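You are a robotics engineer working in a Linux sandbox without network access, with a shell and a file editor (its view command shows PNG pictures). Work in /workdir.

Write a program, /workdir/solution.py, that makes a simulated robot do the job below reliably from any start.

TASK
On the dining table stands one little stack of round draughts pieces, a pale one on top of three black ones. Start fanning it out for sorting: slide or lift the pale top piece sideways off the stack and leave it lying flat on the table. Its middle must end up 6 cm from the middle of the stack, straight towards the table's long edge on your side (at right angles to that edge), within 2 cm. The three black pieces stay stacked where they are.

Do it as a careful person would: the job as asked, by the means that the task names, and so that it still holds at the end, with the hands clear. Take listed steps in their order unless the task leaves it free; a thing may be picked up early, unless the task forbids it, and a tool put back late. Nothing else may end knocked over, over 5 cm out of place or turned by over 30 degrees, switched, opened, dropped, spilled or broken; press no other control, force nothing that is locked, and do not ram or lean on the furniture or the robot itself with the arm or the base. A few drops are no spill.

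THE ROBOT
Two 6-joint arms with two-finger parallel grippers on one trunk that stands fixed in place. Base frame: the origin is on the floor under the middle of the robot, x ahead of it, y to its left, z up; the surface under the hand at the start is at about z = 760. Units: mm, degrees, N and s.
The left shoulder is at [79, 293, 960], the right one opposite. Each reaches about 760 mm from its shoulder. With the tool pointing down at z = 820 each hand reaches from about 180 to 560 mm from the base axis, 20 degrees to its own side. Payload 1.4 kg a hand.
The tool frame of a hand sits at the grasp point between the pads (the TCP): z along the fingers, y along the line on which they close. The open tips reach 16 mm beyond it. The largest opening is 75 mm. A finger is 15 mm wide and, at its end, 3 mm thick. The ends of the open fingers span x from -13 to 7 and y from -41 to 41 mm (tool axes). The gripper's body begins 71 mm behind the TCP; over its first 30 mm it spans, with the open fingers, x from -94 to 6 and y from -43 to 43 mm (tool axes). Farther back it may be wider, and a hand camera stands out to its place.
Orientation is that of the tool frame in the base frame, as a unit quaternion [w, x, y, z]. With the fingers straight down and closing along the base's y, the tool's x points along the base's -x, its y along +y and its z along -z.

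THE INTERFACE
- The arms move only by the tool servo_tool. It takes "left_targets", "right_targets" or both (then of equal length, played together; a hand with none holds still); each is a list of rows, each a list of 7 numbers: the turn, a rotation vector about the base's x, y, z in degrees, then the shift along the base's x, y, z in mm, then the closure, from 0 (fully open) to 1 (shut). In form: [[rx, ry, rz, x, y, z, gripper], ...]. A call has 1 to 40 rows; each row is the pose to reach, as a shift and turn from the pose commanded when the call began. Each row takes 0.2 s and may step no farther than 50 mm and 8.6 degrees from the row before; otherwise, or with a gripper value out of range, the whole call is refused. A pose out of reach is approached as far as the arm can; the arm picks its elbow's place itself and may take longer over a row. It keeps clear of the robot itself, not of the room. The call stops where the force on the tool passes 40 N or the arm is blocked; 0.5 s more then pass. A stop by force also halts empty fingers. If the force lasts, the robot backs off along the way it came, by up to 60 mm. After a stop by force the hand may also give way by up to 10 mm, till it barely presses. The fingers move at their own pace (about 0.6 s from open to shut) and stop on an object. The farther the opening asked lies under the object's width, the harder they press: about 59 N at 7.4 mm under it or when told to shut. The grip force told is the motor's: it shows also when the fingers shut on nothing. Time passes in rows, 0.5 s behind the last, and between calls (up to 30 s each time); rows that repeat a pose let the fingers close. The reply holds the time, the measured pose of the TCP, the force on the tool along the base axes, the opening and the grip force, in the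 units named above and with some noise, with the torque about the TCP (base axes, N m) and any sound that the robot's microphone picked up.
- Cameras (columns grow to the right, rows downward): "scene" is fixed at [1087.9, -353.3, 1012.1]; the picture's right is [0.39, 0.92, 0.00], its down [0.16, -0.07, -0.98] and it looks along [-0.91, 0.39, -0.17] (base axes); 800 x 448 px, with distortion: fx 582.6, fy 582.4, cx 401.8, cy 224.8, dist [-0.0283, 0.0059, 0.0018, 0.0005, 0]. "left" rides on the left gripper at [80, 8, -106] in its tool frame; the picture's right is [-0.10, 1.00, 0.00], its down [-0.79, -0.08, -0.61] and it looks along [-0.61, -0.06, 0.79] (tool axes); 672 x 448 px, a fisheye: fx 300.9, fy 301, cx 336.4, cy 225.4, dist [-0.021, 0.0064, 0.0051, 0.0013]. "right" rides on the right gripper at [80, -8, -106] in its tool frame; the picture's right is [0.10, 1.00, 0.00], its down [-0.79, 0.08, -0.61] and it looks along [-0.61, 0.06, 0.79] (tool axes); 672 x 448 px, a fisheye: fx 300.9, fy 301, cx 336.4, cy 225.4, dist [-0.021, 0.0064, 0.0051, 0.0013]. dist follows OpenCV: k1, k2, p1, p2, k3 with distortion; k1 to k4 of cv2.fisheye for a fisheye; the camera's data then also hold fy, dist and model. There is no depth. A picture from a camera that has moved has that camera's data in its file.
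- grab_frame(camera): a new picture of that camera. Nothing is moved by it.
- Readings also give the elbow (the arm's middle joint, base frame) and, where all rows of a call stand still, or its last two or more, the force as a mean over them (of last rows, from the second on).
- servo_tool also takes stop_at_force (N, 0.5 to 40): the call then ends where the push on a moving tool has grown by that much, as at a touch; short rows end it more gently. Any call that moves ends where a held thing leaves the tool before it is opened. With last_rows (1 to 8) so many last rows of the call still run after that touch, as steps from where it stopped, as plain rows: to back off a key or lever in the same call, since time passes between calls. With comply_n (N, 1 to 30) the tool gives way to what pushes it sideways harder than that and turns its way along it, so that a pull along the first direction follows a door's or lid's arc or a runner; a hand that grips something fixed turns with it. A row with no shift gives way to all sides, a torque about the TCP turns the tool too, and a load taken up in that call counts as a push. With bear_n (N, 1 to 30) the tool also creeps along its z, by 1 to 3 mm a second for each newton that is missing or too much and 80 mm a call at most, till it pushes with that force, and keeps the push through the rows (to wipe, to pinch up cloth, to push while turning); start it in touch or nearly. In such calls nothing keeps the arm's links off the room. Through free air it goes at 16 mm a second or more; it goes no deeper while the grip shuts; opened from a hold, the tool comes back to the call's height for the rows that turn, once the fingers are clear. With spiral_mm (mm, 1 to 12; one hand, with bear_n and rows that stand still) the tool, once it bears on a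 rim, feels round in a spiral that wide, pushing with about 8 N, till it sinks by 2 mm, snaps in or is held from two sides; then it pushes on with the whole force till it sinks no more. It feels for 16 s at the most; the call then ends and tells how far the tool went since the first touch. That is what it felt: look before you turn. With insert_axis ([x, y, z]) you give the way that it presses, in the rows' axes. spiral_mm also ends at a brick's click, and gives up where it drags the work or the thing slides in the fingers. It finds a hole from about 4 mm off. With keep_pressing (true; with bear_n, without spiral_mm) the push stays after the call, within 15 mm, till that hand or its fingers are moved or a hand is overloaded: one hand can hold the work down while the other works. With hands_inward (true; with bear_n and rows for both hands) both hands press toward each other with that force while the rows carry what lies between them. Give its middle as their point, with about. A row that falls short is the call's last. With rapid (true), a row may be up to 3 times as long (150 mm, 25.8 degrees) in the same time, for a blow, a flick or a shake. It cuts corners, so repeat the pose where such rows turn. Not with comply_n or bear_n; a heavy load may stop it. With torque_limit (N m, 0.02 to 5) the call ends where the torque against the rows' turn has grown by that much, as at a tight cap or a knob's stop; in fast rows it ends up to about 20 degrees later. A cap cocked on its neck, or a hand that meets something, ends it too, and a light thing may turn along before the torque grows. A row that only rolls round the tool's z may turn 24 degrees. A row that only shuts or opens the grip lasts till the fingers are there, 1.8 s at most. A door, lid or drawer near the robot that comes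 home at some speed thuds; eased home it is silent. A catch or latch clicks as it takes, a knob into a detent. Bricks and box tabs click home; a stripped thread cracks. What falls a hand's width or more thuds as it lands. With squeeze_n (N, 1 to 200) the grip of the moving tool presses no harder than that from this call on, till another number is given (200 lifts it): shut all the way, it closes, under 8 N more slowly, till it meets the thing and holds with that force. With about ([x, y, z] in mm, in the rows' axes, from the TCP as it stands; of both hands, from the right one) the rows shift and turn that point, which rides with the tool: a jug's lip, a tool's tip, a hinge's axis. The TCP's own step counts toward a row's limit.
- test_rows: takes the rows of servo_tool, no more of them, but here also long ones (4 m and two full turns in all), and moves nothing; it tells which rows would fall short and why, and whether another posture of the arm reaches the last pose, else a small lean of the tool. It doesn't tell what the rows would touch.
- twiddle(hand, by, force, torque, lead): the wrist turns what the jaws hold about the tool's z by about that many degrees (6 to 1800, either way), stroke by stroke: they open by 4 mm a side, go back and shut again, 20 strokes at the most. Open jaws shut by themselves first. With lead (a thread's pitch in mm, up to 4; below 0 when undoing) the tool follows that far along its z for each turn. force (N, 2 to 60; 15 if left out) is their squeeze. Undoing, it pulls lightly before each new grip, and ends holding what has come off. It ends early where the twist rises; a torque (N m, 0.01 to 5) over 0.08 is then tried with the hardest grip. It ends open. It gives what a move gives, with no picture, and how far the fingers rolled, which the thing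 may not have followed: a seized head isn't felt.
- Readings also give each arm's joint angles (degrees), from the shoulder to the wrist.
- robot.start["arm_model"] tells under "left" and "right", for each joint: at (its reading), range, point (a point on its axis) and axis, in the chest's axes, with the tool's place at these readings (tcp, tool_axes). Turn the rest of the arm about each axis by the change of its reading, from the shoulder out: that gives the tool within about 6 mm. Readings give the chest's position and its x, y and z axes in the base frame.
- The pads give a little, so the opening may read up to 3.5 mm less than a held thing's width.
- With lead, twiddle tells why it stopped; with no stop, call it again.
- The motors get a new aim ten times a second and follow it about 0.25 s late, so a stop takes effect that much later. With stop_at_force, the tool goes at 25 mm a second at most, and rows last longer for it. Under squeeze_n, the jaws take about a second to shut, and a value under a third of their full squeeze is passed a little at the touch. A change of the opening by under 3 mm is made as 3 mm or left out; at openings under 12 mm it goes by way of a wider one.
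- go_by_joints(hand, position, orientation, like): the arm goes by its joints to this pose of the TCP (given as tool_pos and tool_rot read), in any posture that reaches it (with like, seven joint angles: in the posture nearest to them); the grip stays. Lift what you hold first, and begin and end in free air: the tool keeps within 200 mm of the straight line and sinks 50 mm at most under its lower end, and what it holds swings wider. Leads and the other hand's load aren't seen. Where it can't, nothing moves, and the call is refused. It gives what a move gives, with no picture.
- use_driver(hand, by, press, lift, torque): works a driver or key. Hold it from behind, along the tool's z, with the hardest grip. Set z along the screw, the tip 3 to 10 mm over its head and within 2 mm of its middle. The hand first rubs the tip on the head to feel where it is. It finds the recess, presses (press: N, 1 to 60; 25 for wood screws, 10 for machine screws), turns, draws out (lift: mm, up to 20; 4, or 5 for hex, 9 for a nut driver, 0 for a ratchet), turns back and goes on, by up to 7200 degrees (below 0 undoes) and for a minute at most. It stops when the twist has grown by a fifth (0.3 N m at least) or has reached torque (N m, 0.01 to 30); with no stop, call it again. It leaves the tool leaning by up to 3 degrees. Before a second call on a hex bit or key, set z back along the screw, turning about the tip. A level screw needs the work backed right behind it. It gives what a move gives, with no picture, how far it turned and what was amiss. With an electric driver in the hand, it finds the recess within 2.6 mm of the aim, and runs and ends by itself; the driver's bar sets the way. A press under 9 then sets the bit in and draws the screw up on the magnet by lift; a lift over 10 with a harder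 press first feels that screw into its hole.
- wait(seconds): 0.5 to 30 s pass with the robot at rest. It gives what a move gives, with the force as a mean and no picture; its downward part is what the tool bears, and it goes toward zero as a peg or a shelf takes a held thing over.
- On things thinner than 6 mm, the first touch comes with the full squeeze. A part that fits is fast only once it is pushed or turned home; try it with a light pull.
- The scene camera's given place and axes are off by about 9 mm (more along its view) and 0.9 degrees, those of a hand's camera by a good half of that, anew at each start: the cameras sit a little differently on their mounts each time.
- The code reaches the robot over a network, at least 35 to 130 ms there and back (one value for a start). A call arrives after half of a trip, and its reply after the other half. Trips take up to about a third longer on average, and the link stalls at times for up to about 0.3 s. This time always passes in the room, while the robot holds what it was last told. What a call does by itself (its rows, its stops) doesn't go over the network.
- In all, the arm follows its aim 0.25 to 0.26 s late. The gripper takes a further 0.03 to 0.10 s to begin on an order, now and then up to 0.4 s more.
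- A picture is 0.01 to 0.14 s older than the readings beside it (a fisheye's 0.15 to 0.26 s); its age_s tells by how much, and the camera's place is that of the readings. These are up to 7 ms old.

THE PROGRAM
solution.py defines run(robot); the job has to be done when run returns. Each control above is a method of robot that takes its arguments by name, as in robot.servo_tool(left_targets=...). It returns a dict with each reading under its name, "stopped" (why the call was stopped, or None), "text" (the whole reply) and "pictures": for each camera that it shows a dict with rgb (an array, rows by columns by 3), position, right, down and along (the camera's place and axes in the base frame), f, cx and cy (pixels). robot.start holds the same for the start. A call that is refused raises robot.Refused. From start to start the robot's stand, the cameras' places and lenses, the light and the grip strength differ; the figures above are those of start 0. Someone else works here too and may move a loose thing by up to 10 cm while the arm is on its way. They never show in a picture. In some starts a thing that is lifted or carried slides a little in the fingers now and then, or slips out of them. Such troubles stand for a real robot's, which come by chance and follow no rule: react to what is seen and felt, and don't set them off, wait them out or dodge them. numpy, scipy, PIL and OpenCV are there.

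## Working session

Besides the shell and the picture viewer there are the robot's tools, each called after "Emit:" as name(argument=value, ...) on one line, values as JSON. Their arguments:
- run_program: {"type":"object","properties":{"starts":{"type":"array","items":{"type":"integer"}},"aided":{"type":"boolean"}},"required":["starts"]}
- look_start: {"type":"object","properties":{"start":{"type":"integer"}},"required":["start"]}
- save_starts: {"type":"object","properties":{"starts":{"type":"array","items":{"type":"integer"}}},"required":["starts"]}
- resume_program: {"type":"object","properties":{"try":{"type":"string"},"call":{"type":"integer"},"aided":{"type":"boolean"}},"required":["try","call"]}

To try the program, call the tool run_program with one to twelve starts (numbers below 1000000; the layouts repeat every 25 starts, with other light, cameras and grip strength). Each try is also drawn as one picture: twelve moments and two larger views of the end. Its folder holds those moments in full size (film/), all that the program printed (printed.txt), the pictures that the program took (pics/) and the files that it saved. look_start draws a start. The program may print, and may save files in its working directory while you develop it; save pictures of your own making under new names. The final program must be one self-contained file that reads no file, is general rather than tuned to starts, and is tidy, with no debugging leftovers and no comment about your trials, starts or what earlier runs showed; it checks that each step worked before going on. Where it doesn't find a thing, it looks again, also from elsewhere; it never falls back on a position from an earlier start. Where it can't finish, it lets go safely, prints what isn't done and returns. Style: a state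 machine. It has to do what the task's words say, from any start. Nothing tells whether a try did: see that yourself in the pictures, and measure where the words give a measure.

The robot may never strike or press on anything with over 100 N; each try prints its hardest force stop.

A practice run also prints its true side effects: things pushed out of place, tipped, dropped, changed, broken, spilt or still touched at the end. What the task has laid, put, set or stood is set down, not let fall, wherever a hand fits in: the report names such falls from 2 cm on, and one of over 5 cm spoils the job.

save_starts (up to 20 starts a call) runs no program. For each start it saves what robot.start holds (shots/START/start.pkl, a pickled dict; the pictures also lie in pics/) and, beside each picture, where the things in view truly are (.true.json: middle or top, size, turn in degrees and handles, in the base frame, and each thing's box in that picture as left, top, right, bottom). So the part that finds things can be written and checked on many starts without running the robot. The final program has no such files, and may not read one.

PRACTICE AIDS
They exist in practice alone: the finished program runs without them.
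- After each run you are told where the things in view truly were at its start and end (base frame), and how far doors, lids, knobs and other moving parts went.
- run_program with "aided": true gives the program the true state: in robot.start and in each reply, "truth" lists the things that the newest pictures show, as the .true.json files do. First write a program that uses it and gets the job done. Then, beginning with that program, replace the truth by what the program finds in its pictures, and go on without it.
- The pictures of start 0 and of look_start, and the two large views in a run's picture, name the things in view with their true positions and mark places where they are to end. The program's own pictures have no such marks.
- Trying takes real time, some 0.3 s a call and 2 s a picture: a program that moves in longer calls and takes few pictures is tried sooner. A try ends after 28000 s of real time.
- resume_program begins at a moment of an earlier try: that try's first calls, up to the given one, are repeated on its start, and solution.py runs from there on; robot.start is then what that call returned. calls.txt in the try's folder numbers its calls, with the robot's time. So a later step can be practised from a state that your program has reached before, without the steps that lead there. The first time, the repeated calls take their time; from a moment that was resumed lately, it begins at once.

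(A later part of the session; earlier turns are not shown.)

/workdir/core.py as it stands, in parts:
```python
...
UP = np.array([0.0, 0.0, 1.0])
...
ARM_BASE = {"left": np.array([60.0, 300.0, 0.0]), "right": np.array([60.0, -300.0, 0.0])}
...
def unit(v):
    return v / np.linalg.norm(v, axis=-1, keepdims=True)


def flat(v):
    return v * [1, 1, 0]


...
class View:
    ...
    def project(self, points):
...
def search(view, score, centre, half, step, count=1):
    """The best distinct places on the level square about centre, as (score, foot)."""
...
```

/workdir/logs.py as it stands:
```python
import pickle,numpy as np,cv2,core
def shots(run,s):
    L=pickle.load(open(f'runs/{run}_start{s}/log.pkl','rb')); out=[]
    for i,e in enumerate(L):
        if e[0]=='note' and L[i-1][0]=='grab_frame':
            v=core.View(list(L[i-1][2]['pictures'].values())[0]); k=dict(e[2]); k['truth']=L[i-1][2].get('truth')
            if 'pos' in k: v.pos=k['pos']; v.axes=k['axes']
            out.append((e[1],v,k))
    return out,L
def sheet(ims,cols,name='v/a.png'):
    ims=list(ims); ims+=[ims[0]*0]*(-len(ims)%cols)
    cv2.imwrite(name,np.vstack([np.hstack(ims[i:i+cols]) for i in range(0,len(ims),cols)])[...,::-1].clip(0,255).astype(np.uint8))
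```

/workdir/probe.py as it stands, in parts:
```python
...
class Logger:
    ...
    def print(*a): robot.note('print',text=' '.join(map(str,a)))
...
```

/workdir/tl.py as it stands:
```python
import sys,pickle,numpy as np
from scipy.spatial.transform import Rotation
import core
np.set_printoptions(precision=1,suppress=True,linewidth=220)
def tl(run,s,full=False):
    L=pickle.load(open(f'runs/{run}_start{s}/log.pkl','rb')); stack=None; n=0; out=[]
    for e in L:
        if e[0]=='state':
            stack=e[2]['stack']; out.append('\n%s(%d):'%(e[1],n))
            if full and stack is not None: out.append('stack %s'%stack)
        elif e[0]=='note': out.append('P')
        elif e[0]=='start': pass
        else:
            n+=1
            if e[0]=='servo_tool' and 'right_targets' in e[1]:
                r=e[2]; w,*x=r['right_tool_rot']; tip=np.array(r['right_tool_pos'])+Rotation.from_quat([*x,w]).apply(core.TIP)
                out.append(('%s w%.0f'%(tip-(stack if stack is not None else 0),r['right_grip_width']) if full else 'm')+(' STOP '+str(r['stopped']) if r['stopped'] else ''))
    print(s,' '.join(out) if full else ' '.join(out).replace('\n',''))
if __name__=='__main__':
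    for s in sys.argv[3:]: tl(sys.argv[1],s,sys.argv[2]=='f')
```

Emit:
run_program(starts=[14,15,16,17,18,19,20,21,22,23,24,25])

```text
start 14: the program ran to its end; ended at 62 s after 47 calls; force stops 0; side effects: none; picture: runs/011_start14/film.png
truly, at the start (base frame, mm): pale draughts piece middle [460.0, 49.0, 791.0], turned -135.0 degrees; dining table top [417.0, -7.0, 760.0], turned -135.0 degrees; dark draughts piece middle [460.0, 49.0, 782.0], turned -135.0 degrees; dark draughts piece middle [460.0, 49.0, 773.0], turned -135.0 degrees; dark draughts piece middle [460.0, 49.0, 764.0], turned -135.0 degrees; lighter trigger middle [268.0, 321.0, 789.0], slid to -0.0 (shut 0.0, open 4.0); long gas lighter middle [291.0, 305.0, 772.0], turned -35.0 degrees; three-two domino middle [100.0, 351.0, 764.0], turned -120.0 degrees; double-one domino middle [136.0, 413.0, 764.0], turned 134.0 degrees; double-five domino middle [168.0, 475.0, 764.0], turned 121.0 degrees
truly, at the end (base frame, mm): pale draughts piece middle [419.0, 8.0, 764.0], turned -136.0 degrees; dining table top [417.0, -7.0, 760.0], turned -135.0 degrees; dark draughts piece middle [460.0, 49.0, 782.0], turned -135.0 degrees; lighter trigger middle [268.0, 321.0, 789.0], slid to -0.0 (shut 0.0, open 4.0); dark draughts piece middle [460.0, 49.0, 773.0], turned -135.0 degrees; dark draughts piece middle [460.0, 49.0, 764.0], turned -135.0 degrees; long gas lighter middle [291.0, 305.0, 772.0], turned -35.0 degrees; double-five domino middle [168.0, 475.0, 764.0], turned 121.0 degrees; double-one domino middle [136.0, 413.0, 764.0], turned 134.0 degrees; pale draughts piece middle [310.0, 571.0, 776.0], turned 139.0 degrees; three-one domino middle [124.0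, 474.0, 764.0], turned 102.0 degrees; three-two domino middle [100.0, 351.0, 764.0], turned -120.0 degrees; two-one domino middle [154.0, 539.0, 764.0], turned 116.0 degrees; one-blank domino middle [115.0, 537.0, 764.0], turned 107.0 degrees; pale draughts piece middle [306.0, 624.0, 776.0], turned -146.0 degrees; five-four domino middle [77.0, 512.0, 764.0], turned -80.0 degrees
truly, parts that move: lighter trigger slides from 0 (shut) to 4 (open) mm: -0 at the start, -0 to -0 on the way, -0 at the end; lantern wick knob turns from 0 (shut) to 120 (open) degrees: 0 at the start, 0 to 0 on the way, 0 at the end
Done: the pale piece lies flat, 58 mm from the stack and 6 mm from its goal.

start 15: the program ran to its end; ended at 79 s after 59 calls; force stops 0; side effects: none; picture: runs/011_start15/film.png
truly, at the start (base frame, mm): pale draughts piece middle [424.0, 85.0, 791.0], turned -135.0 degrees; dining table top [382.0, 28.0, 760.0], turned -135.0 degrees; dark draughts piece middle [424.0, 85.0, 782.0], turned -135.0 degrees; dark draughts piece middle [424.0, 85.0, 773.0], turned -135.0 degrees; dark draughts piece middle [424.0, 85.0, 764.0], turned -135.0 degrees; lighter trigger middle [233.0, 357.0, 789.0], slid to -0.0 (shut 0.0, open 4.0); long gas lighter middle [256.0, 341.0, 772.0], turned -35.0 degrees
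truly, at the end (base frame, mm): pale draughts piece middle [383.0, 44.0, 764.0], turned -141.0 degrees; dining table top [382.0, 28.0, 760.0], turned -135.0 degrees; dark draughts piece middle [424.0, 85.0, 782.0], turned -135.0 degrees; lighter trigger middle [233.0, 357.0, 789.0], slid to -0.0 (shut 0.0, open 4.0); dark draughts piece middle [424.0, 85.0, 773.0], turned -135.0 degrees; dark draughts piece middle [424.0, 85.0, 764.0], turned -135.0 degrees; long gas lighter middle [256.0, 341.0, 772.0], turned -35.0 degrees; double-five domino middle [133.0, 510.0, 764.0], turned 121.0 degrees; pale draughts piece middle [274.0, 607.0, 776.0], turned 139.0 degrees; three-one domino middle [88.0, 509.0, 764.0], turned 102.0 degrees; two-one domino middle [118.0, 574.0, 764.0], turned 116.0 degrees; pale draughts piece middle [271.0, 659.0, 776.0], turned -146.0 degrees; pale draughts piece middle [324.0, 663.0, 776.0], turned 162.0 degrees; one-blank domino middle [79.0, 573.0, 764.0], turned 107.0 degrees; five-four domino middle [41.0, 547.0, 764.0], turned -80.0 degrees; tall candle middle [594.0, 566.0, 880.0], turned -135.0 degrees
truly, parts that move: lighter trigger slides from 0 (shut) to 4 (open) mm: -0 at the start, -0 to -0 on the way, -0 at the end; lantern wick knob turns from 0 (shut) to 120 (open) degrees: 0 at the start, 0 to 0 on the way, 0 at the end; storm lantern globe slides from 0 (shut) to 40 (open) mm: -0 at the start, -0 to -0 on the way, -0 at the end
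Done: the pale piece lies flat, 62 mm from the stack and 7 mm from its goal.

start 16: the program ran to its end; ended at 66 s after 49 calls; force stops 0; side effects: none; picture: runs/011_start16/film.png
truly, at the start (base frame, mm): pale draughts piece middle [460.0, 50.0, 791.0], turned -135.0 degrees; dining table top [417.0, -7.0, 760.0], turned -135.0 degrees; dark draughts piece middle [460.0, 50.0, 782.0], turned -135.0 degrees; lighter trigger middle [268.0, 322.0, 789.0], slid to -0.0 (shut 0.0, open 4.0); dark draughts piece middle [460.0, 50.0, 773.0], turned -135.0 degrees; dark draughts piece middle [460.0, 50.0, 764.0], turned -135.0 degrees; long gas lighter middle [291.0, 305.0, 772.0], turned -35.0 degrees; double-five domino middle [168.0, 475.0, 764.0], turned 121.0 degrees; pale draughts piece middle [310.0, 571.0, 776.0], turned 139.0 degrees; tall candle middle [629.0, 530.0, 880.0], turned -135.0 degrees; lantern wick knob middle [748.0, 72.0, 782.0], turned to 0.0 degrees (shut 0.0, open 120.0); short candle middle [735.0, 424.0, 845.0], turned -135.0 degrees; tall brass candlestick middle [629.0, 530.0, 791.0], turned -135.0 degrees; storm lantern globe middle [806.0, 113.0, 881.0], slid to -0.0 (shut 0.0, open 40.0); short brass candlestick middle [735.0, 424.0, 791.0], turned -135.0 degrees; storm lantern middle [806.0, 113.0, 924.0], turned -55.0 degrees
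truly, at the end (base frame, mm): pale draughts piece middle [419.0, 11.0, 764.0], turned -135.0 degrees; dining table top [417.0, -7.0, 760.0], turned -135.0 degrees; dark draughts piece middle [460.0, 50.0, 782.0], turned -135.0 degrees; dark draughts piece middle [460.0, 50.0, 773.0], turned -135.0 degrees; dark draughts piece middle [460.0, 50.0, 764.0], turned -135.0 degrees; lighter trigger middle [268.0, 322.0, 789.0], slid to -0.0 (shut 0.0, open 4.0); long gas lighter middle [291.0, 305.0, 772.0], turned -35.0 degrees; double-five domino middle [168.0, 475.0, 764.0], turned 121.0 degrees; double-one domino middle [136.0, 413.0, 764.0], turned 134.0 degrees; pale draughts piece middle [310.0, 571.0, 776.0], turned 139.0 degrees; two-one domino middle [154.0, 539.0, 764.0], turned 116.0 degrees; pale draughts piece middle [306.0, 624.0, 776.0], turned -146.0 degrees; pale draughts piece middle [359.0, 628.0, 776.0], turned 162.0 degrees; lantern wick knob middle [748.0, 72.0, 782.0], turned to 0.0 degrees (shut 0.0, open 120.0); tall candle middle [629.0, 530.0, 880.0], turned -135.0 degrees; draughts board middle [353.0, 707.0, 766.0], turned -41.0 degrees
truly, parts that move: lighter trigger slides from 0 (shut) to 4 (open) mm: -0 at the start, -0 to -0 on the way, -0 at the end; lantern wick knob turns from 0 (shut) to 120 (open) degrees: 0 at the start, 0 to 0 on the way, 0 at the end; storm lantern globe slides from 0 (shut) to 40 (open) mm: -0 at the start, -0 to -0 on the way, -0 at the end
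Done: the pale piece lies flat, 56 mm from the stack and 3 mm from its goal.

start 17: the program ran to its end; ended at 80 s after 60 calls; force stops 0; side effects: none; picture: runs/011_start17/film.png
truly, at the start (base frame, mm): pale draughts piece middle [424.0, 85.0, 791.0], turned -135.0 degrees; dining table top [382.0, 28.0, 760.0], turned -135.0 degrees; dark draughts piece middle [424.0, 85.0, 782.0], turned -135.0 degrees; lighter trigger middle [233.0, 357.0, 789.0], slid to -0.0 (shut 0.0, open 4.0); dark draughts piece middle [424.0, 85.0, 773.0], turned -135.0 degrees; dark draughts piece middle [424.0, 85.0, 764.0], turned -135.0 degrees; long gas lighter middle [256.0, 341.0, 772.0], turned -35.0 degrees; double-one domino middle [100.0, 449.0, 764.0], turned 134.0 degrees; bread roll middle [661.0, -272.0, 791.0]; double-five domino middle [133.0, 510.0, 764.0], turned 121.0 degrees
truly, at the end (base frame, mm): pale draughts piece middle [384.0, 44.0, 764.0], turned -135.0 degrees; dining table top [382.0, 28.0, 760.0], turned -135.0 degrees; dark draughts piece middle [424.0, 85.0, 782.0], turned -135.0 degrees; lighter trigger middle [233.0, 357.0, 789.0], slid to -0.0 (shut 0.0, open 4.0); dark draughts piece middle [424.0, 85.0, 773.0], turned -135.0 degrees; dark draughts piece middle [424.0, 85.0, 764.0], turned -135.0 degrees; long gas lighter middle [256.0, 341.0, 772.0], turned -35.0 degrees; double-one domino middle [100.0, 449.0, 764.0], turned 134.0 degrees; double-five domino middle [133.0, 510.0, 764.0], turned 121.0 degrees; pale draughts piece middle [274.0, 607.0, 776.0], turned 139.0 degrees; three-one domino middle [88.0, 509.0, 764.0], turned 102.0 degrees; two-one domino middle [118.0, 574.0, 764.0], turned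 116.0 degrees; pale draughts piece middle [271.0, 659.0, 776.0], turned -146.0 degrees; pale draughts piece middle [324.0, 663.0, 776.0], turned 162.0 degrees; one-blank domino middle [79.0, 573.0, 764.0], turned 107.0 degrees; tall candle middle [594.0, 566.0, 880.0], turned -135.0 degrees
truly, parts that move: lighter trigger slides from 0 (shut) to 4 (open) mm: -0 at the start, -0 to -0 on the way, -0 at the end; lantern wick knob turns from 0 (shut) to 120 (open) degrees: 0 at the start, 0 to 0 on the way, 0 at the end
Not done: the pale piece isn't confirmed at its place beside an intact stack (the dark pieces don't look as they stood).

start 18: the program ran to its end; ended at 53 s after 39 calls; force stops 0; side effects: none; picture: runs/011_start18/film.png
truly, at the start (base frame, mm): pale draughts piece middle [460.0, 49.0, 791.0], turned -135.0 degrees; dining table top [417.0, -7.0, 760.0], turned -135.0 degrees; dark draughts piece middle [460.0, 49.0, 782.0], turned -135.0 degrees; dark draughts piece middle [460.0, 49.0, 773.0], turned -135.0 degrees; dark draughts piece middle [460.0, 49.0, 764.0], turned -135.0 degrees; lighter trigger middle [268.0, 321.0, 789.0], slid to -0.0 (shut 0.0, open 4.0); long gas lighter middle [291.0, 305.0, 772.0], turned -35.0 degrees; lantern wick knob middle [748.0, 72.0, 782.0], turned to 0.0 degrees (shut 0.0, open 120.0); bread roll middle [696.0, -308.0, 791.0]; storm lantern globe middle [806.0, 113.0, 881.0], slid to -0.0 (shut 0.0, open 40.0); storm lantern middle [806.0, 113.0, 924.0], turned -55.0 degrees; tall candle middle [629.0, 530.0, 880.0], turned -135.0 degrees; short candle middle [735.0, 424.0, 845.0], turned -135.0 degrees; pale draughts piece middle [310.0, 571.0, 776.0], turned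 139.0 degrees; short brass candlestick middle [735.0, 424.0, 791.0], turned -135.0 degrees
truly, at the end (base frame, mm): pale draughts piece middle [419.0, 9.0, 764.0], turned -135.0 degrees; dining table top [417.0, -7.0, 760.0], turned -135.0 degrees; dark draughts piece middle [459.0, 49.0, 782.0], turned -135.0 degrees; dark draughts piece middle [460.0, 49.0, 773.0], turned -135.0 degrees; dark draughts piece middle [460.0, 49.0, 764.0], turned -135.0 degrees; lighter trigger middle [268.0, 321.0, 789.0], slid to -0.0 (shut 0.0, open 4.0); long gas lighter middle [291.0, 305.0, 772.0], turned -35.0 degrees; double-five domino middle [168.0, 475.0, 764.0], turned 121.0 degrees; double-one domino middle [136.0, 413.0, 764.0], turned 134.0 degrees; pale draughts piece middle [310.0, 571.0, 776.0], turned 139.0 degrees; three-one domino middle [124.0, 474.0, 764.0], turned 102.0 degrees; two-one domino middle [154.0, 539.0, 764.0], turned 116.0 degrees; pale draughts piece middle [306.0, 624.0, 776.0], turned -146.0 degrees; pale draughts piece middle [359.0, 628.0, 776.0], turned 162.0 degrees; lantern wick knob middle [748.0, 72.0, 782.0], turned to 0.0 degrees (shut 0.0, open 120.0); tall candle middle [629.0, 530.0, 880.0], turned -135.0 degrees
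truly, parts that move: lighter trigger slides from 0 (shut) to 4 (open) mm: -0 at the start, -0 to -0 on the way, -0 at the end; lantern wick knob turns from 0 (shut) to 120 (open) degrees: 0 at the start, 0 to 0 on the way, 0 at the end; storm lantern globe slides from 0 (shut) to 40 (open) mm: -0 at the start, -0 to -0 on the way, -0 at the end
Done: the pale piece lies flat, 59 mm from the stack and 4 mm from its goal.

start 19: the program ran to its end; ended at 52 s after 38 calls; force stops 0; side effects: none; picture: runs/011_start19/film.png
truly, at the start (base frame, mm): pale draughts piece middle [460.0, 49.0, 791.0], turned -135.0 degrees; dining table top [417.0, -7.0, 760.0], turned -135.0 degrees; dark draughts piece middle [460.0, 49.0, 782.0], turned -135.0 degrees; lighter trigger middle [268.0, 321.0, 789.0], slid to -0.0 (shut 0.0, open 4.0); long gas lighter middle [291.0, 305.0, 772.0], turned -35.0 degrees; dark draughts piece middle [460.0, 49.0, 773.0], turned -135.0 degrees; dark draughts piece middle [460.0, 49.0, 764.0], turned -135.0 degrees; three-two domino middle [100.0, 351.0, 764.0], turned -120.0 degrees; double-one domino middle [136.0, 413.0, 764.0], turned 134.0 degrees; five-one domino middle [81.0, 388.0, 764.0], turned -134.0 degrees; two-blank domino middle [26.0, 358.0, 764.0], turned 169.0 degrees; double-five domino middle [168.0, 475.0, 764.0], turned 121.0 degrees; double-three domino middle [88.0, 446.0, 764.0], turned -85.0 degrees; three-one domino middle [124.0, 474.0, 764.0], turned 102.0 degrees; six-five domino middle [38.0, 450.0, 764.0], turned -170.0 degrees
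truly, at the end (base frame, mm): pale draughts piece middle [416.0, 10.0, 764.0], turned -135.0 degrees; dining table top [417.0, -7.0, 760.0], turned -135.0 degrees; dark draughts piece middle [460.0, 49.0, 782.0], turned -135.0 degrees; dark draughts piece middle [460.0, 49.0, 773.0], turned -135.0 degrees; dark draughts piece middle [460.0, 49.0, 764.0], turned -135.0 degrees; lighter trigger middle [268.0, 321.0, 789.0], slid to -0.0 (shut 0.0, open 4.0); long gas lighter middle [291.0, 305.0, 772.0], turned -35.0 degrees; double-five domino middle [168.0, 475.0, 764.0], turned 121.0 degrees; double-one domino middle [136.0, 413.0, 764.0], turned 134.0 degrees; pale draughts piece middle [310.0, 571.0, 776.0], turned 139.0 degrees; three-one domino middle [124.0, 474.0, 764.0], turned 102.0 degrees; three-two domino middle [100.0, 351.0, 764.0], turned -120.0 degrees; five-one domino middle [81.0, 388.0, 764.0], turned -134.0 degrees; two-one domino middle [154.0, 539.0, 764.0], turned 116.0 degrees; double-three domino middle [88.0, 446.0, 764.0], turned -85.0 degrees; one-blank domino middle [115.0, 537.0, 764.0], turned 107.0 degrees
truly, parts that move: lighter trigger slides from 0 (shut) to 4 (open) mm: -0 at the start, -0 to -0 on the way, -0 at the end; lantern wick knob turns from 0 (shut) to 120 (open) degrees: 0 at the start, 0 to 0 on the way, 0 at the end
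Done: the pale piece lies flat, 60 mm from the stack and 2 mm from its goal.

start 20: the program ran to its end; ended at 75 s after 56 calls; force stops 0; side effects: none; picture: runs/011_start20/film.png
truly, at the start (base frame, mm): pale draughts piece middle [460.0, 49.0, 791.0], turned -135.0 degrees; dining table top [417.0, -7.0, 760.0], turned -135.0 degrees; dark draughts piece middle [460.0, 49.0, 782.0], turned -135.0 degrees; lighter trigger middle [268.0, 321.0, 789.0], slid to -0.0 (shut 0.0, open 4.0); dark draughts piece middle [460.0, 49.0, 773.0], turned -135.0 degrees; dark draughts piece middle [460.0, 49.0, 764.0], turned -135.0 degrees; long gas lighter middle [291.0, 305.0, 772.0], turned -35.0 degrees; bread roll middle [696.0, -308.0, 791.0]; double-five domino middle [168.0, 475.0, 764.0], turned 121.0 degrees; pale draughts piece middle [310.0, 571.0, 776.0], turned 139.0 degrees; lantern wick knob middle [748.0, 72.0, 782.0], turned to 0.0 degrees (shut 0.0, open 120.0); two-one domino middle [154.0, 539.0, 764.0], turned 116.0 degrees; tall candle middle [629.0, 530.0, 880.0], turned -135.0 degrees
truly, at the end (base frame, mm): pale draughts piece middle [417.0, 9.0, 764.0], turned -135.0 degrees; dining table top [417.0, -7.0, 760.0], turned -135.0 degrees; dark draughts piece middle [460.0, 49.0, 782.0], turned -135.0 degrees; dark draughts piece middle [460.0, 49.0, 773.0], turned -135.0 degrees; dark draughts piece middle [460.0, 49.0, 764.0], turned -135.0 degrees; lighter trigger middle [268.0, 321.0, 789.0], slid to -0.0 (shut 0.0, open 4.0); long gas lighter middle [291.0, 305.0, 772.0], turned -35.0 degrees; double-five domino middle [168.0, 475.0, 764.0], turned 121.0 degrees; double-one domino middle [136.0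, 413.0, 764.0], turned 134.0 degrees; pale draughts piece middle [310.0, 571.0, 776.0], turned 139.0 degrees; three-one domino middle [124.0, 474.0, 764.0], turned 102.0 degrees; two-one domino middle [154.0, 539.0, 764.0], turned 116.0 degrees; pale draughts piece middle [306.0, 624.0, 776.0], turned -146.0 degrees; pale draughts piece middle [359.0, 628.0, 776.0], turned 162.0 degrees; lantern wick knob middle [748.0, 72.0, 782.0], turned to 0.0 degrees (shut 0.0, open 120.0); tall candle middle [629.0, 530.0, 880.0], turned -135.0 degrees
truly, parts that move: lighter trigger slides from 0 (shut) to 4 (open) mm: -0 at the start, -0 to -0 on the way, -0 at the end; lantern wick knob turns from 0 (shut) to 120 (open) degrees: 0 at the start, 0 to 0 on the way, 0 at the end; storm lantern globe slides from 0 (shut) to 40 (open) mm: -0 at the start, -0 to -0 on the way, -0 at the end
Done: the pale piece lies flat, 58 mm from the stack and 2 mm from its goal.

start 21: the program ran to its end; ended at 70 s after 48 calls; force stops 0; side effects: none; picture: runs/011_start21/film.png
truly, at the start (base frame, mm): pale draughts piece middle [460.0, 49.0, 791.0], turned -135.0 degrees; dining table top [417.0, -7.0, 760.0], turned -135.0 degrees; dark draughts piece middle [460.0, 49.0, 782.0], turned -135.0 degrees; dark draughts piece middle [460.0, 49.0, 773.0], turned -135.0 degrees; dark draughts piece middle [460.0, 49.0, 764.0], turned -135.0 degrees; lighter trigger middle [268.0, 321.0, 789.0], slid to -0.0 (shut 0.0, open 4.0); long gas lighter middle [291.0, 305.0, 772.0], turned -35.0 degrees; three-two domino middle [100.0, 351.0, 764.0], turned -120.0 degrees; double-one domino middle [136.0, 413.0, 764.0], turned 134.0 degrees; double-five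 domino middle [168.0, 475.0, 764.0], turned 121.0 degrees
truly, at the end (base frame, mm): pale draughts piece middle [417.0, 8.0, 764.0], turned -135.0 degrees; dining table top [417.0, -7.0, 760.0], turned -135.0 degrees; dark draughts piece middle [460.0, 49.0, 782.0], turned -135.0 degrees; dark draughts piece middle [460.0, 49.0, 773.0], turned -135.0 degrees; dark draughts piece middle [460.0, 49.0, 764.0], turned -135.0 degrees; lighter trigger middle [268.0, 321.0, 789.0], slid to -0.0 (shut 0.0, open 4.0); long gas lighter middle [291.0, 305.0, 772.0], turned -35.0 degrees; double-five domino middle [168.0, 475.0, 764.0], turned 121.0 degrees; double-one domino middle [136.0, 413.0, 764.0], turned 134.0 degrees; pale draughts piece middle [310.0, 571.0, 776.0], turned 139.0 degrees; three-one domino middle [124.0, 474.0, 764.0], turned 102.0 degrees; two-one domino middle [154.0, 539.0, 764.0], turned 116.0 degrees; pale draughts piece middle [306.0, 624.0, 776.0], turned -146.0 degrees; pale draughts piece middle [359.0, 628.0, 776.0], turned 162.0 degrees; lantern wick knob middle [748.0, 72.0, 782.0], turned to 0.0 degrees (shut 0.0, open 120.0); six-one domino middle [73.0, 614.0, 764.0], turned 162.0 degrees
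truly, parts that move: lighter trigger slides from 0 (shut) to 4 (open) mm: -0 at the start, -0 to -0 on the way, -0 at the end; lantern wick knob turns from 0 (shut) to 120 (open) degrees: 0 at the start, 0 to 0 on the way, 0 at the end
Done: the pale piece lies flat, 61 mm from the stack and 4 mm from its goal.

start 22: the program ran to its end; ended at 71 s after 52 calls; force stops 0; side effects: none; picture: runs/011_start22/film.png
truly, at the start (base frame, mm): pale draughts piece middle [460.0, 49.0, 791.0], turned -135.0 degrees; dining table top [417.0, -7.0, 760.0], turned -135.0 degrees; dark draughts piece middle [460.0, 49.0, 782.0], turned -135.0 degrees; dark draughts piece middle [460.0, 49.0, 773.0], turned -135.0 degrees; dark draughts piece middle [460.0, 49.0, 764.0], turned -135.0 degrees; lighter trigger middle [268.0, 321.0, 789.0], slid to -0.0 (shut 0.0, open 4.0); long gas lighter middle [291.0, 305.0, 772.0], turned -35.0 degrees; double-one domino middle [136.0, 413.0, 764.0], turned 134.0 degrees; double-five domino middle [168.0, 475.0, 764.0], turned 121.0 degrees
truly, at the end (base frame, mm): pale draughts piece middle [417.0, 11.0, 764.0], turned -134.0 degrees; dining table top [417.0, -7.0, 760.0], turned -135.0 degrees; dark draughts piece middle [460.0, 49.0, 782.0], turned -135.0 degrees; dark draughts piece middle [460.0, 49.0, 773.0], turned -135.0 degrees; dark draughts piece middle [460.0, 49.0, 764.0], turned -135.0 degrees; lighter trigger middle [268.0, 321.0, 789.0], slid to -0.0 (shut 0.0, open 4.0); long gas lighter middle [291.0, 305.0, 772.0], turned -35.0 degrees; double-five domino middle [168.0, 475.0, 764.0], turned 121.0 degrees; double-one domino middle [136.0, 413.0, 764.0], turned 134.0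 degrees; pale draughts piece middle [310.0, 571.0, 776.0], turned 139.0 degrees; three-one domino middle [124.0, 474.0, 764.0], turned 102.0 degrees; two-one domino middle [154.0, 539.0, 764.0], turned 116.0 degrees; one-blank domino middle [115.0, 537.0, 764.0], turned 107.0 degrees; pale draughts piece middle [306.0, 624.0, 776.0], turned -146.0 degrees; pale draughts piece middle [359.0, 628.0, 776.0], turned 162.0 degrees; lantern wick knob middle [748.0, 72.0, 782.0], turned to 0.0 degrees (shut 0.0, open 120.0)
truly, parts that move: lighter trigger slides from 0 (shut) to 4 (open) mm: -0 at the start, -0 to -0 on the way, -0 at the end; lantern wick knob turns from 0 (shut) to 120 (open) degrees: 0 at the start, 0 to 0 on the way, 0 at the end
Done: the pale piece lies flat, 58 mm from the stack and 4 mm from its goal.

start 23: the program ran to its end; ended at 59 s after 45 calls; force stops 0; side effects: none; picture: runs/011_start23/film.png
truly, at the start (base frame, mm): pale draughts piece middle [460.0, 49.0, 791.0], turned -135.0 degrees; dining table top [417.0, -7.0, 760.0], turned -135.0 degrees; dark draughts piece middle [460.0, 49.0, 782.0], turned -135.0 degrees; dark draughts piece middle [460.0, 49.0, 773.0], turned -135.0 degrees; dark draughts piece middle [460.0, 49.0, 764.0], turned -135.0 degrees; lighter trigger middle [268.0, 321.0, 789.0], slid to -0.0 (shut 0.0, open 4.0); long gas lighter middle [291.0, 305.0, 772.0], turned -35.0 degrees; three-two domino middle [100.0, 351.0, 764.0], turned -120.0 degrees; double-one domino middle [136.0, 413.0, 764.0], turned 134.0 degrees; bread roll middle [696.0, -308.0, 791.0]; five-one domino middle [81.0, 388.0, 764.0], turned -134.0 degrees; double-five domino middle [168.0,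 475.0, 764.0], turned 121.0 degrees; lantern wick knob middle [748.0, 72.0, 782.0], turned to 0.0 degrees (shut 0.0, open 120.0); double-blank domino middle [21.0, 322.0, 764.0], turned -11.0 degrees; two-blank domino middle [26.0, 358.0, 764.0], turned 169.0 degrees; three-one domino middle [124.0, 474.0, 764.0], turned 102.0 degrees
truly, at the end (base frame, mm): pale draughts piece middle [421.0, 8.0, 764.0], turned -135.0 degrees; dining table top [417.0, -7.0, 760.0], turned -135.0 degrees; dark draughts piece middle [460.0, 49.0, 782.0], turned -135.0 degrees; dark draughts piece middle [460.0, 49.0, 773.0], turned -135.0 degrees; dark draughts piece middle [460.0, 49.0, 764.0], turned -135.0 degrees; lighter trigger middle [268.0, 321.0, 789.0], slid to -0.0 (shut 0.0, open 4.0); long gas lighter middle [291.0, 305.0, 772.0], turned -35.0 degrees; double-five domino middle [168.0, 475.0, 764.0], turned 121.0 degrees; double-one domino middle [136.0, 413.0, 764.0], turned 134.0 degrees; pale draughts piece middle [310.0, 571.0, 776.0], turned 139.0 degrees; three-two domino middle [100.0, 351.0, 764.0], turned -120.0 degrees; three-one domino middle [124.0, 474.0, 764.0], turned 102.0 degrees; five-one domino middle [81.0, 388.0, 764.0], turned -134.0 degrees; two-one domino middle [154.0, 539.0, 764.0], turned 116.0 degrees; double-three domino middle [88.0, 446.0, 764.0], turned -85.0 degrees; one-blank domino middle [115.0, 537.0, 764.0], turned 107.0 degrees
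truly, parts that move: lighter trigger slides from 0 (shut) to 4 (open) mm: -0 at the start, -0 to -0 on the way, -0 at the end; lantern wick knob turns from 0 (shut) to 120 (open) degrees: 0 at the start, 0 to 0 on the way, 0 at the end
Done: the pale piece lies flat, 57 mm from the stack and 4 mm from its goal.

start 24: the program ran to its end; ended at 58 s after 41 calls; force stops 0; side effects: none; picture: runs/011_start24/film.png
truly, at the start (base frame, mm): pale draughts piece middle [460.0, 50.0, 791.0], turned -135.0 degrees; dining table top [417.0, -7.0, 760.0], turned -135.0 degrees; dark draughts piece middle [460.0, 50.0, 782.0], turned -135.0 degrees; dark draughts piece middle [460.0, 50.0, 773.0], turned -135.0 degrees; dark draughts piece middle [460.0, 50.0, 764.0], turned -135.0 degrees; lighter trigger middle [268.0, 322.0, 789.0], slid to -0.0 (shut 0.0, open 4.0); long gas lighter middle [291.0, 305.0, 772.0], turned -35.0 degrees; three-two domino middle [100.0, 351.0, 764.0], turned -120.0 degrees; double-one domino middle [136.0, 413.0, 764.0], turned 134.0 degrees; lantern wick knob middle [748.0, 72.0, 782.0], turned to 0.0 degrees (shut 0.0, open 120.0); five-one domino middle [81.0, 388.0, 764.0], turned -134.0 degrees; double-five domino middle [168.0, 475.0, 764.0], turned 121.0 degrees; storm lantern globe middle [806.0, 113.0, 881.0], slid to -0.0 (shut 0.0, open 40.0); storm lantern middle [806.0, 113.0, 924.0], turned -55.0 degrees; three-one domino middle [124.0, 474.0, 764.0], turned 102.0 degrees; double-three domino middle [88.0, 446.0, 764.0], turned -85.0 degrees
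truly, at the end (base frame, mm): pale draughts piece middle [418.0, 8.0, 764.0], turned -135.0 degrees; dining table top [417.0, -7.0, 760.0], turned -135.0 degrees; dark draughts piece middle [459.0, 49.0, 782.0], turned -135.0 degrees; dark draughts piece middle [460.0, 50.0, 773.0], turned -135.0 degrees; dark draughts piece middle [460.0, 50.0, 764.0], turned -135.0 degrees; lighter trigger middle [268.0, 322.0, 789.0], slid to -0.0 (shut 0.0, open 4.0); long gas lighter middle [291.0, 305.0, 772.0], turned -35.0 degrees; double-five domino middle [168.0, 475.0, 764.0], turned 121.0 degrees; double-one domino middle [136.0, 413.0, 764.0], turned 134.0 degrees; pale draughts piece middle [310.0, 571.0, 776.0], turned 139.0 degrees; three-two domino middle [100.0, 351.0, 764.0], turned -120.0 degrees; three-one domino middle [124.0, 474.0, 764.0], turned 102.0 degrees; five-one domino middle [81.0, 388.0, 764.0], turned -134.0 degrees; two-one domino middle [154.0, 539.0, 764.0], turned 116.0 degrees; double-three domino middle [88.0, 446.0, 764.0], turned -85.0 degrees; one-blank domino middle [115.0, 537.0, 764.0], turned 107.0 degrees
truly, parts that move: lighter trigger slides from 0 (shut) to 4 (open) mm: -0 at the start, -0 to -0 on the way, -0 at the end; lantern wick knob turns from 0 (shut) to 120 (open) degrees: 0 at the start, 0 to 0 on the way, 0 at the end; storm lantern globe slides from 0 (shut) to 40 (open) mm: -0 at the start, -0 to -0 on the way, -0 at the end
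Done: the pale piece lies flat, 59 mm from the stack and 1 mm from its goal.

start 25: the program ran to its end; ended at 66 s after 49 calls; force stops 0; side effects: none; picture: runs/011_start25/film.png
truly, at the start (base frame, mm): pale draughts piece middle [495.0, 14.0, 791.0], turned -135.0 degrees; dining table top [453.0, -42.0, 760.0], turned -135.0 degrees; dark draughts piece middle [495.0, 14.0, 782.0], turned -135.0 degrees; lighter trigger middle [303.0, 286.0, 789.0], slid to -0.0 (shut 0.0, open 4.0); dark draughts piece middle [495.0, 14.0, 773.0], turned -135.0 degrees; dark draughts piece middle [495.0, 14.0, 764.0], turned -135.0 degrees; long gas lighter middle [326.0, 270.0, 772.0], turned -35.0 degrees; double-one domino middle [171.0, 378.0, 764.0], turned 134.0 degrees; double-five domino middle [204.0, 440.0, 764.0], turned 121.0 degrees; three-one domino middle [159.0, 438.0, 764.0], turned 102.0 degrees; pale draughts piece middle [345.0, 536.0, 776.0], turned 139.0 degrees; lantern wick knob middle [783.0, 37.0, 782.0], turned to 0.0 degrees (shut 0.0, open 120.0); two-one domino middle [189.0, 504.0, 764.0], turned 116.0 degrees
truly, at the end (base frame, mm): pale draughts piece middle [457.0, -23.0, 764.0], turned -124.0 degrees; dining table top [453.0, -42.0, 760.0], turned -135.0 degrees; dark draughts piece middle [495.0, 14.0, 782.0], turned -135.0 degrees; dark draughts piece middle [495.0, 14.0, 773.0], turned -135.0 degrees; dark draughts piece middle [495.0, 14.0, 764.0], turned -135.0 degrees; lighter trigger middle [303.0, 286.0, 789.0], slid to -0.0 (shut 0.0, open 4.0); long gas lighter middle [326.0, 270.0, 772.0], turned -35.0 degrees; double-five domino middle [204.0, 440.0, 764.0], turned 121.0 degrees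; double-one domino middle [171.0, 378.0, 764.0], turned 134.0 degrees; three-one domino middle [159.0, 438.0, 764.0], turned 102.0 degrees; pale draughts piece middle [345.0, 536.0, 776.0], turned 139.0 degrees; two-one domino middle [189.0, 504.0, 764.0], turned 116.0 degrees; one-blank domino middle [150.0, 502.0, 764.0], turned 107.0 degrees; pale draughts piece middle [342.0, 589.0, 776.0], turned -146.0 degrees; pale draughts piece middle [394.0, 592.0, 776.0], turned 162.0 degrees; lantern wick knob middle [783.0, 37.0, 782.0], turned to 0.0 degrees (shut 0.0, open 120.0)
truly, parts that move: lighter trigger slides from 0 (shut) to 4 (open) mm: -0 at the start, -0 to -0 on the way, -0 at the end; lantern wick knob turns from 0 (shut) to 120 (open) degrees: 0 at the start, 0 to 0 on the way, 0 at the end
Done: the pale piece lies flat, 54 mm from the stack and 5 mm from its goal.
```

```bash
cd /workdir && python tl.py 011 f 17 25 15 | cut -c1-900; cat > ev9.py <<'E'
from logs import *
from core import *
np.set_printoptions(precision=1,suppress=True,linewidth=200)
ims=[]
for run,s in [('010',s) for s in (0,1,2,9)]+[('011',s) for s in range(14,26)]:
    S,L=shots(run,s); V=[(v,k) for t,v,k in S if t=='check']; line='%2d'%s
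    for v,k in V:
        sc,d=search(v,dark_score,k['foot'],20,.5)[0]; ax=np.array([unit(flat(k['foot']-ARM_BASE['right']))]); ax=np.r_[ax,np.cross(UP,ax)]
        line+=' | %.2f %s'%(sc,ax@(d-k['foot']))
    print(line)
E
python ev9.py
```

```text
17 
make_room(0): 
survey(1): [329.7 -71.3 946.6] w75 P 
choose(4): 
approach(4): stack [402.  92. 760.] [ -72.3 -163.2  186.7] w75 [-46.1 -55.4 146.1] w75 P [  9.9   4.4 105. ] w75 P [ 7.6  4.  60. ] w75 P 
align(11): stack [415.3 108.3 775.6] [-1.7 -4.1 31.9] w75 [-2.4 -3.2 31.4] w75 [-2.5 -2.3 31.9] w75 [-4.4 -4.1 27.7] w75 [-6.9 -7.4 26.6] w75 [-2.5 -2.1 37.7] w75 [-0.8 -0.  37.2] w75 [-5.9 -6.5 23.1] w75 [-5.6 -6.4 28.2] w75 [-2.9 -3.3 35.1] w75 [-1.2 -1.6 35.3] w75 [-4.7 -4.8 26.6] w75 [-5.7 -7.2 27.7] w75 [-1.1 -2.2 37.3] w75 [-0.6 -2.3 38. ] w75 P [-2.5 -3.2 33. ] w75 [-2.9 -4.5 29.4] w75 [-2.8 -5.3 29.6] w75 P [-3.  -5.3 29.5] w51 P 
grip(33): stack [415.7 107.2 774.7] [-3.2 -4.3 30.4] w31 [-3.2 -4.3 30.4] w31 P 
lift(36): stack [416.  107.  774.7] [-5.9 -6.7 34.8] w31 
carry(37): stack [416.  107.  774.7] [-20.  -20.2  40.3] w31 [-35.6 -35.6  41.7] w31 [-45.6 -45.7  42.5] w31 
set_down(40): stack [416.  107.  774.7] [-44.9 -44.5  14.4] w31 [-45.5 -45.4  10.4] w31 [-45.8 -45.7   6.2] w31 [-46.2 -45.7   2.5] w31 [-46.1 -45.7   1.5] w31 [-45.2 -44.4   1.4] w31 
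release(46): stack [416.  107.  774.7] [-44.6 -44.2   2.7] w31 [-45.  -43.9   2.6] w50 [-46.6 -47.3  53.4] w50 [-46.5 -46.9  54.5] w75 
check(50): stack [416.  107.  774.7] [-46.3 -47.   57.9] w75 [-33.1 -48.9  78.4] w75 P [-68.1 -40.9 114.9] w75 P [ -91.9 -120.3  100.3] w75 P [-125.5 -109.6  138. ] w75 P [-125.6 -110.6  141.1] w75
25 
make_room(0): 
survey(1): [326.2 -72.2 946.4] w75 P 
choose(4): 
approach(4): stack [514.  52. 760.] [-187.7 -124.1  186.4] w75 [-56.8 -42.7 156.8] w75 P [-33.  -58.5  81.8] w75 P [-18.3 -40.1  49.5] w75 P 
align(11): stack [496.3  14.8 759.4] [-2.  -1.7 35.8] w75 [-5.1 -3.8 27.1] w75 [-7.9 -4.9 29.2] w75 [-3.2 -1.6 36.2] w75 [-2.4 -1.2 34.9] w75 [-6.3 -4.6 25.7] w75 [-4.1 -3.8 32.4] w75 [-4.5 -2.9 32.2] w75 [-5.  -3.1 30.4] w75 [-5.1 -3.3 30.6] w75 P [-4.9 -3.5 30.7] w51 P [-1.6 -1.7 29.3] w51 [-1.7 -1.6 29.2] w51 P 
grip(27): stack [498.9  14.7 758.8] [-4.6 -1.4 29.8] w30 [-4.6 -1.4 29.9] w30 P 
lift(30): stack [499.   16.4 758.1] [-6.5 -5.  36.6] w30 
carry(31): stack [499.   16.4 758.1] [-21.5 -18.4  40.2] w30 [-37.5 -34.4  38.8] w30 [-46.2 -46.6  39.1] w30 
set_down(34): stack [499.   16.4 758.1] [-44.9 -43.3  13.4] w30 [-45.7 -44.9  10. ] w30 [-45.8 -45.8   5.6] w30 [-46.4 -45.6   2.4] w30 [-45.3 -44.7   2.1] w30 [-43.2 -43.5   1.7] w29 
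release(40): stack [499.   16.4 758.1] [-43.3 -43.    2.2] w29 [-41.6 -45.3   2.8] w50 [-44.  -49.1  53.7] w50 [-43.7 -48.4  54.9] w75 
check(44): stack [499.   16.4 758.1] [-43.9 -48.9  58.1] w75 [-35.3 -54.   78.2] w75 P [-63.3 -36.8 117.9] w75 P
15 
make_room(0): 
survey(1): [327.8 -70.9 947.1] w75 P 
choose(4): 
approach(4): stack [426.  72. 760.] [ -97.7 -142.6  187. ] w75 [-47.7 -51.3 147. ] w75 P [-24.1  -0.1  92.8] w75 P [-9.5 14.  54.2] w75 P 
align(11): stack [423.5  89.1 762.4] [ 1.7  0.2 33.6] w75 [-7.6 -8.4 17.4] w75 [-5.2 -5.5 27.6] w75 [-2.7 -3.3 32.3] w75 [-0.2 -0.6 31.9] w75 [-5.2 -5.6 22.8] w75 [-4.4 -4.4 27.6] w75 [-4.1 -4.8 28.8] w75 [-3.3 -4.2 30.5] w75 [-3.1 -5.  30.3] w75 P [-3.3 -4.8 30.3] w51 P 
grip(24): stack [422.9  89.2 763.2] [-2.5 -5.1 29.6] w31 [-2.5 -5.1 29.6] w31 P 
lift(27): stack [423.3  88.2 763.4] [-6.9 -7.3 32.4] w31 [-6.6 -6.8 35.6] w31 
carry(29): stack [423.3  88.2 763.4] [-21.3 -19.3  40. ] w31 [-35.9 -34.4  40.8] w31 [-47.7 -45.6  42.2] w31 
set_down(32): stack [423.3  88.2 763.4] [-45.4 -42.8  13. ] w30 [-46.4 -43.7   8.9] w30 [-47.1 -43.4   4.2] w30 [-47.3 -44.1   1.8] w31 [-47.  -44.2   1.6] w31 [-46.7 -44.3   1.3] w31 
release(38): stack [423.3  88.2 763.4] [-46.7 -44.2   2.3] w31 [-46.7 -44.2   2.3] w50 [-49.4 -47.1  53.2] w50 [-48.9 -47.2  53.7] w74 
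check(42): stack [423.3  88.2 763.4] [-48.7 -47.1  58.3] w74 [-33.9 -50.5  76.5] w74 P [-67.8 -39.4 114.8] w74 P [ -93.3 -116.5  101.8] w74 P [-129.5 -106.1  140.6] w74 P [  34.6 -139.7  108.7] w74 P [   0.9 -130.4  141.6] w74 P [-127.2    6.9  109. ] w74 P [-163.3   20.8  148.5] w74 P
 0 | 0.87 [-1.7  1.9] | 0.89 [0.6 7.6]
 1 | 0.82 [-2.2 -2. ] | 0.83 [-1.7  1.2]
 2 | 0.87 [-2.3 -3.3] | 0.85 [-1.3 -2.2]
 9 | 0.77 [-2.6 -6.1] | 0.79 [-6.5 -6.4]
14 | 0.90 [-0.5 -3.6] | 0.84 [-2.  -2.2] | 0.81 [-1.  -7.8] | 0.80 [-3.2 -6.6]
15 | 0.91 [ 2.  -3.6] | 0.87 [ 2.  -3.6] | 0.83 [ 5.1 -7.6] | 0.81 [ 3.6 -7.5] | 0.88 [-0.3 -9.9] | 0.82 [ 1.5 -7.5] | 0.87 [ 4.4 -4.7] | 0.85 [ 1.9 -7.8]
16 | 0.88 [-2.  -1.5] | 0.81 [-1.9  1.7]
17 | 0.92 [-1.7 -4.8] | 0.89 [-3.  -2.6] | 0.85 [ -2.5 -10.8] | 0.85 [-3.7 -7.9]
18 | 0.85 [ 0.7 -5.3] | 0.84 [-0.2 -7.1]
19 | 0.87 [-0.8 -3.9] | 0.86 [-1.  -0.4]
20 | 0.88 [-3.4 -3. ] | 0.84 [-3.6  2. ]
21 | 0.83 [-1.4 -6.1] | 0.81 [-2.4 -7.2]
22 | 0.90 [-1.1  0.3] | 0.81 [-1.3  5.2]
23 | 0.88 [-2.  -2.9] | 0.86 [-1.  -1.1]
24 | 0.82 [-0.2 -1.8] | 0.87 [-1.  -1.1]
25 | 0.94 [-2.5  2.5] | 0.91 [-1.5  7.3]
```

```bash
cd /workdir && cat > ev10.py <<'E'
from logs import *
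from core import *
np.set_printoptions(precision=1,suppress=True,linewidth=200)
ims=[]
for run,s in [('010',s) for s in (0,1,2,9)]+[('011',s) for s in range(14,26)]:
    S,L=shots(run,s); V=[(v,k) for t,v,k in S if t=='check']; line='%2d'%s
    for i,(v,k) in enumerate(V):
        sc,d=search(v,dark_score,k['foot'],20,.5)[0]
        g=d+[-41,-41,0]; ps,p=search(v,piece_score,g,8,.5)[0]
        line+=' | %.2f %s'%(ps,(p-d)[:2])
        if i<2 and s in(14,15,17,9,21,25):
            u=v.project(g+[10,10,10]).astype(int); im=cv2.getRectSubPix(v.rgb,(130,150),tuple(map(float,u))); ims.append(cv2.resize(im,None,fx=2,fy=2,interpolation=cv2.INTER_CUBIC)[::-1,::-1])
    print(line)
sheet(ims,4)
E
python ev10.py
```

```text
 0 | 0.60 [-42.  -41.5] | 0.62 [-41.5 -41. ]
 1 | 0.48 [-39. -44.] | 0.52 [-38.5 -44. ]
 2 | 0.44 [-48.  -45.5] | 0.56 [-44.  -42.5]
 9 | 0.49 [-43.5 -36. ] | 0.62 [-43. -35.]
14 | 0.28 [-48.5 -44.5] | 0.54 [-43.5 -40.5] | 0.48 [-43. -40.] | 0.49 [-41.  -38.5]
15 | 0.30 [-42.  -40.5] | 0.39 [-43. -42.] | 0.32 [-43.5 -41.5] | 0.26 [-41.5 -40. ] | 0.40 [-41. -40.] | 0.18 [-42. -45.] | 0.54 [-44.  -42.5] | 0.48 [-44.5 -41.5]
16 | 0.51 [-41. -38.] | 0.59 [-41. -39.]
17 | 0.19 [-43. -41.] | 0.13 [-42.5 -39.5] | 0.50 [-41.  -39.5] | 0.52 [-41.5 -40. ]
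18 | 0.44 [-43.5 -38. ] | 0.61 [-44. -39.]
19 | 0.45 [-45.5 -38.5] | 0.58 [-45. -38.]
20 | 0.46 [-42.5 -40. ] | 0.61 [-41.5 -40. ]
21 | 0.44 [-45.5 -39.5] | 0.62 [-45.5 -39. ]
22 | 0.46 [-43.5 -38.5] | 0.61 [-42.5 -39. ]
23 | 0.45 [-38.5 -43. ] | 0.62 [-39.5 -42.5]
24 | 0.52 [-43. -41.] | 0.58 [-42.5 -41. ]
25 | 0.41 [-37. -41.] | 0.62 [-37. -40.]
```

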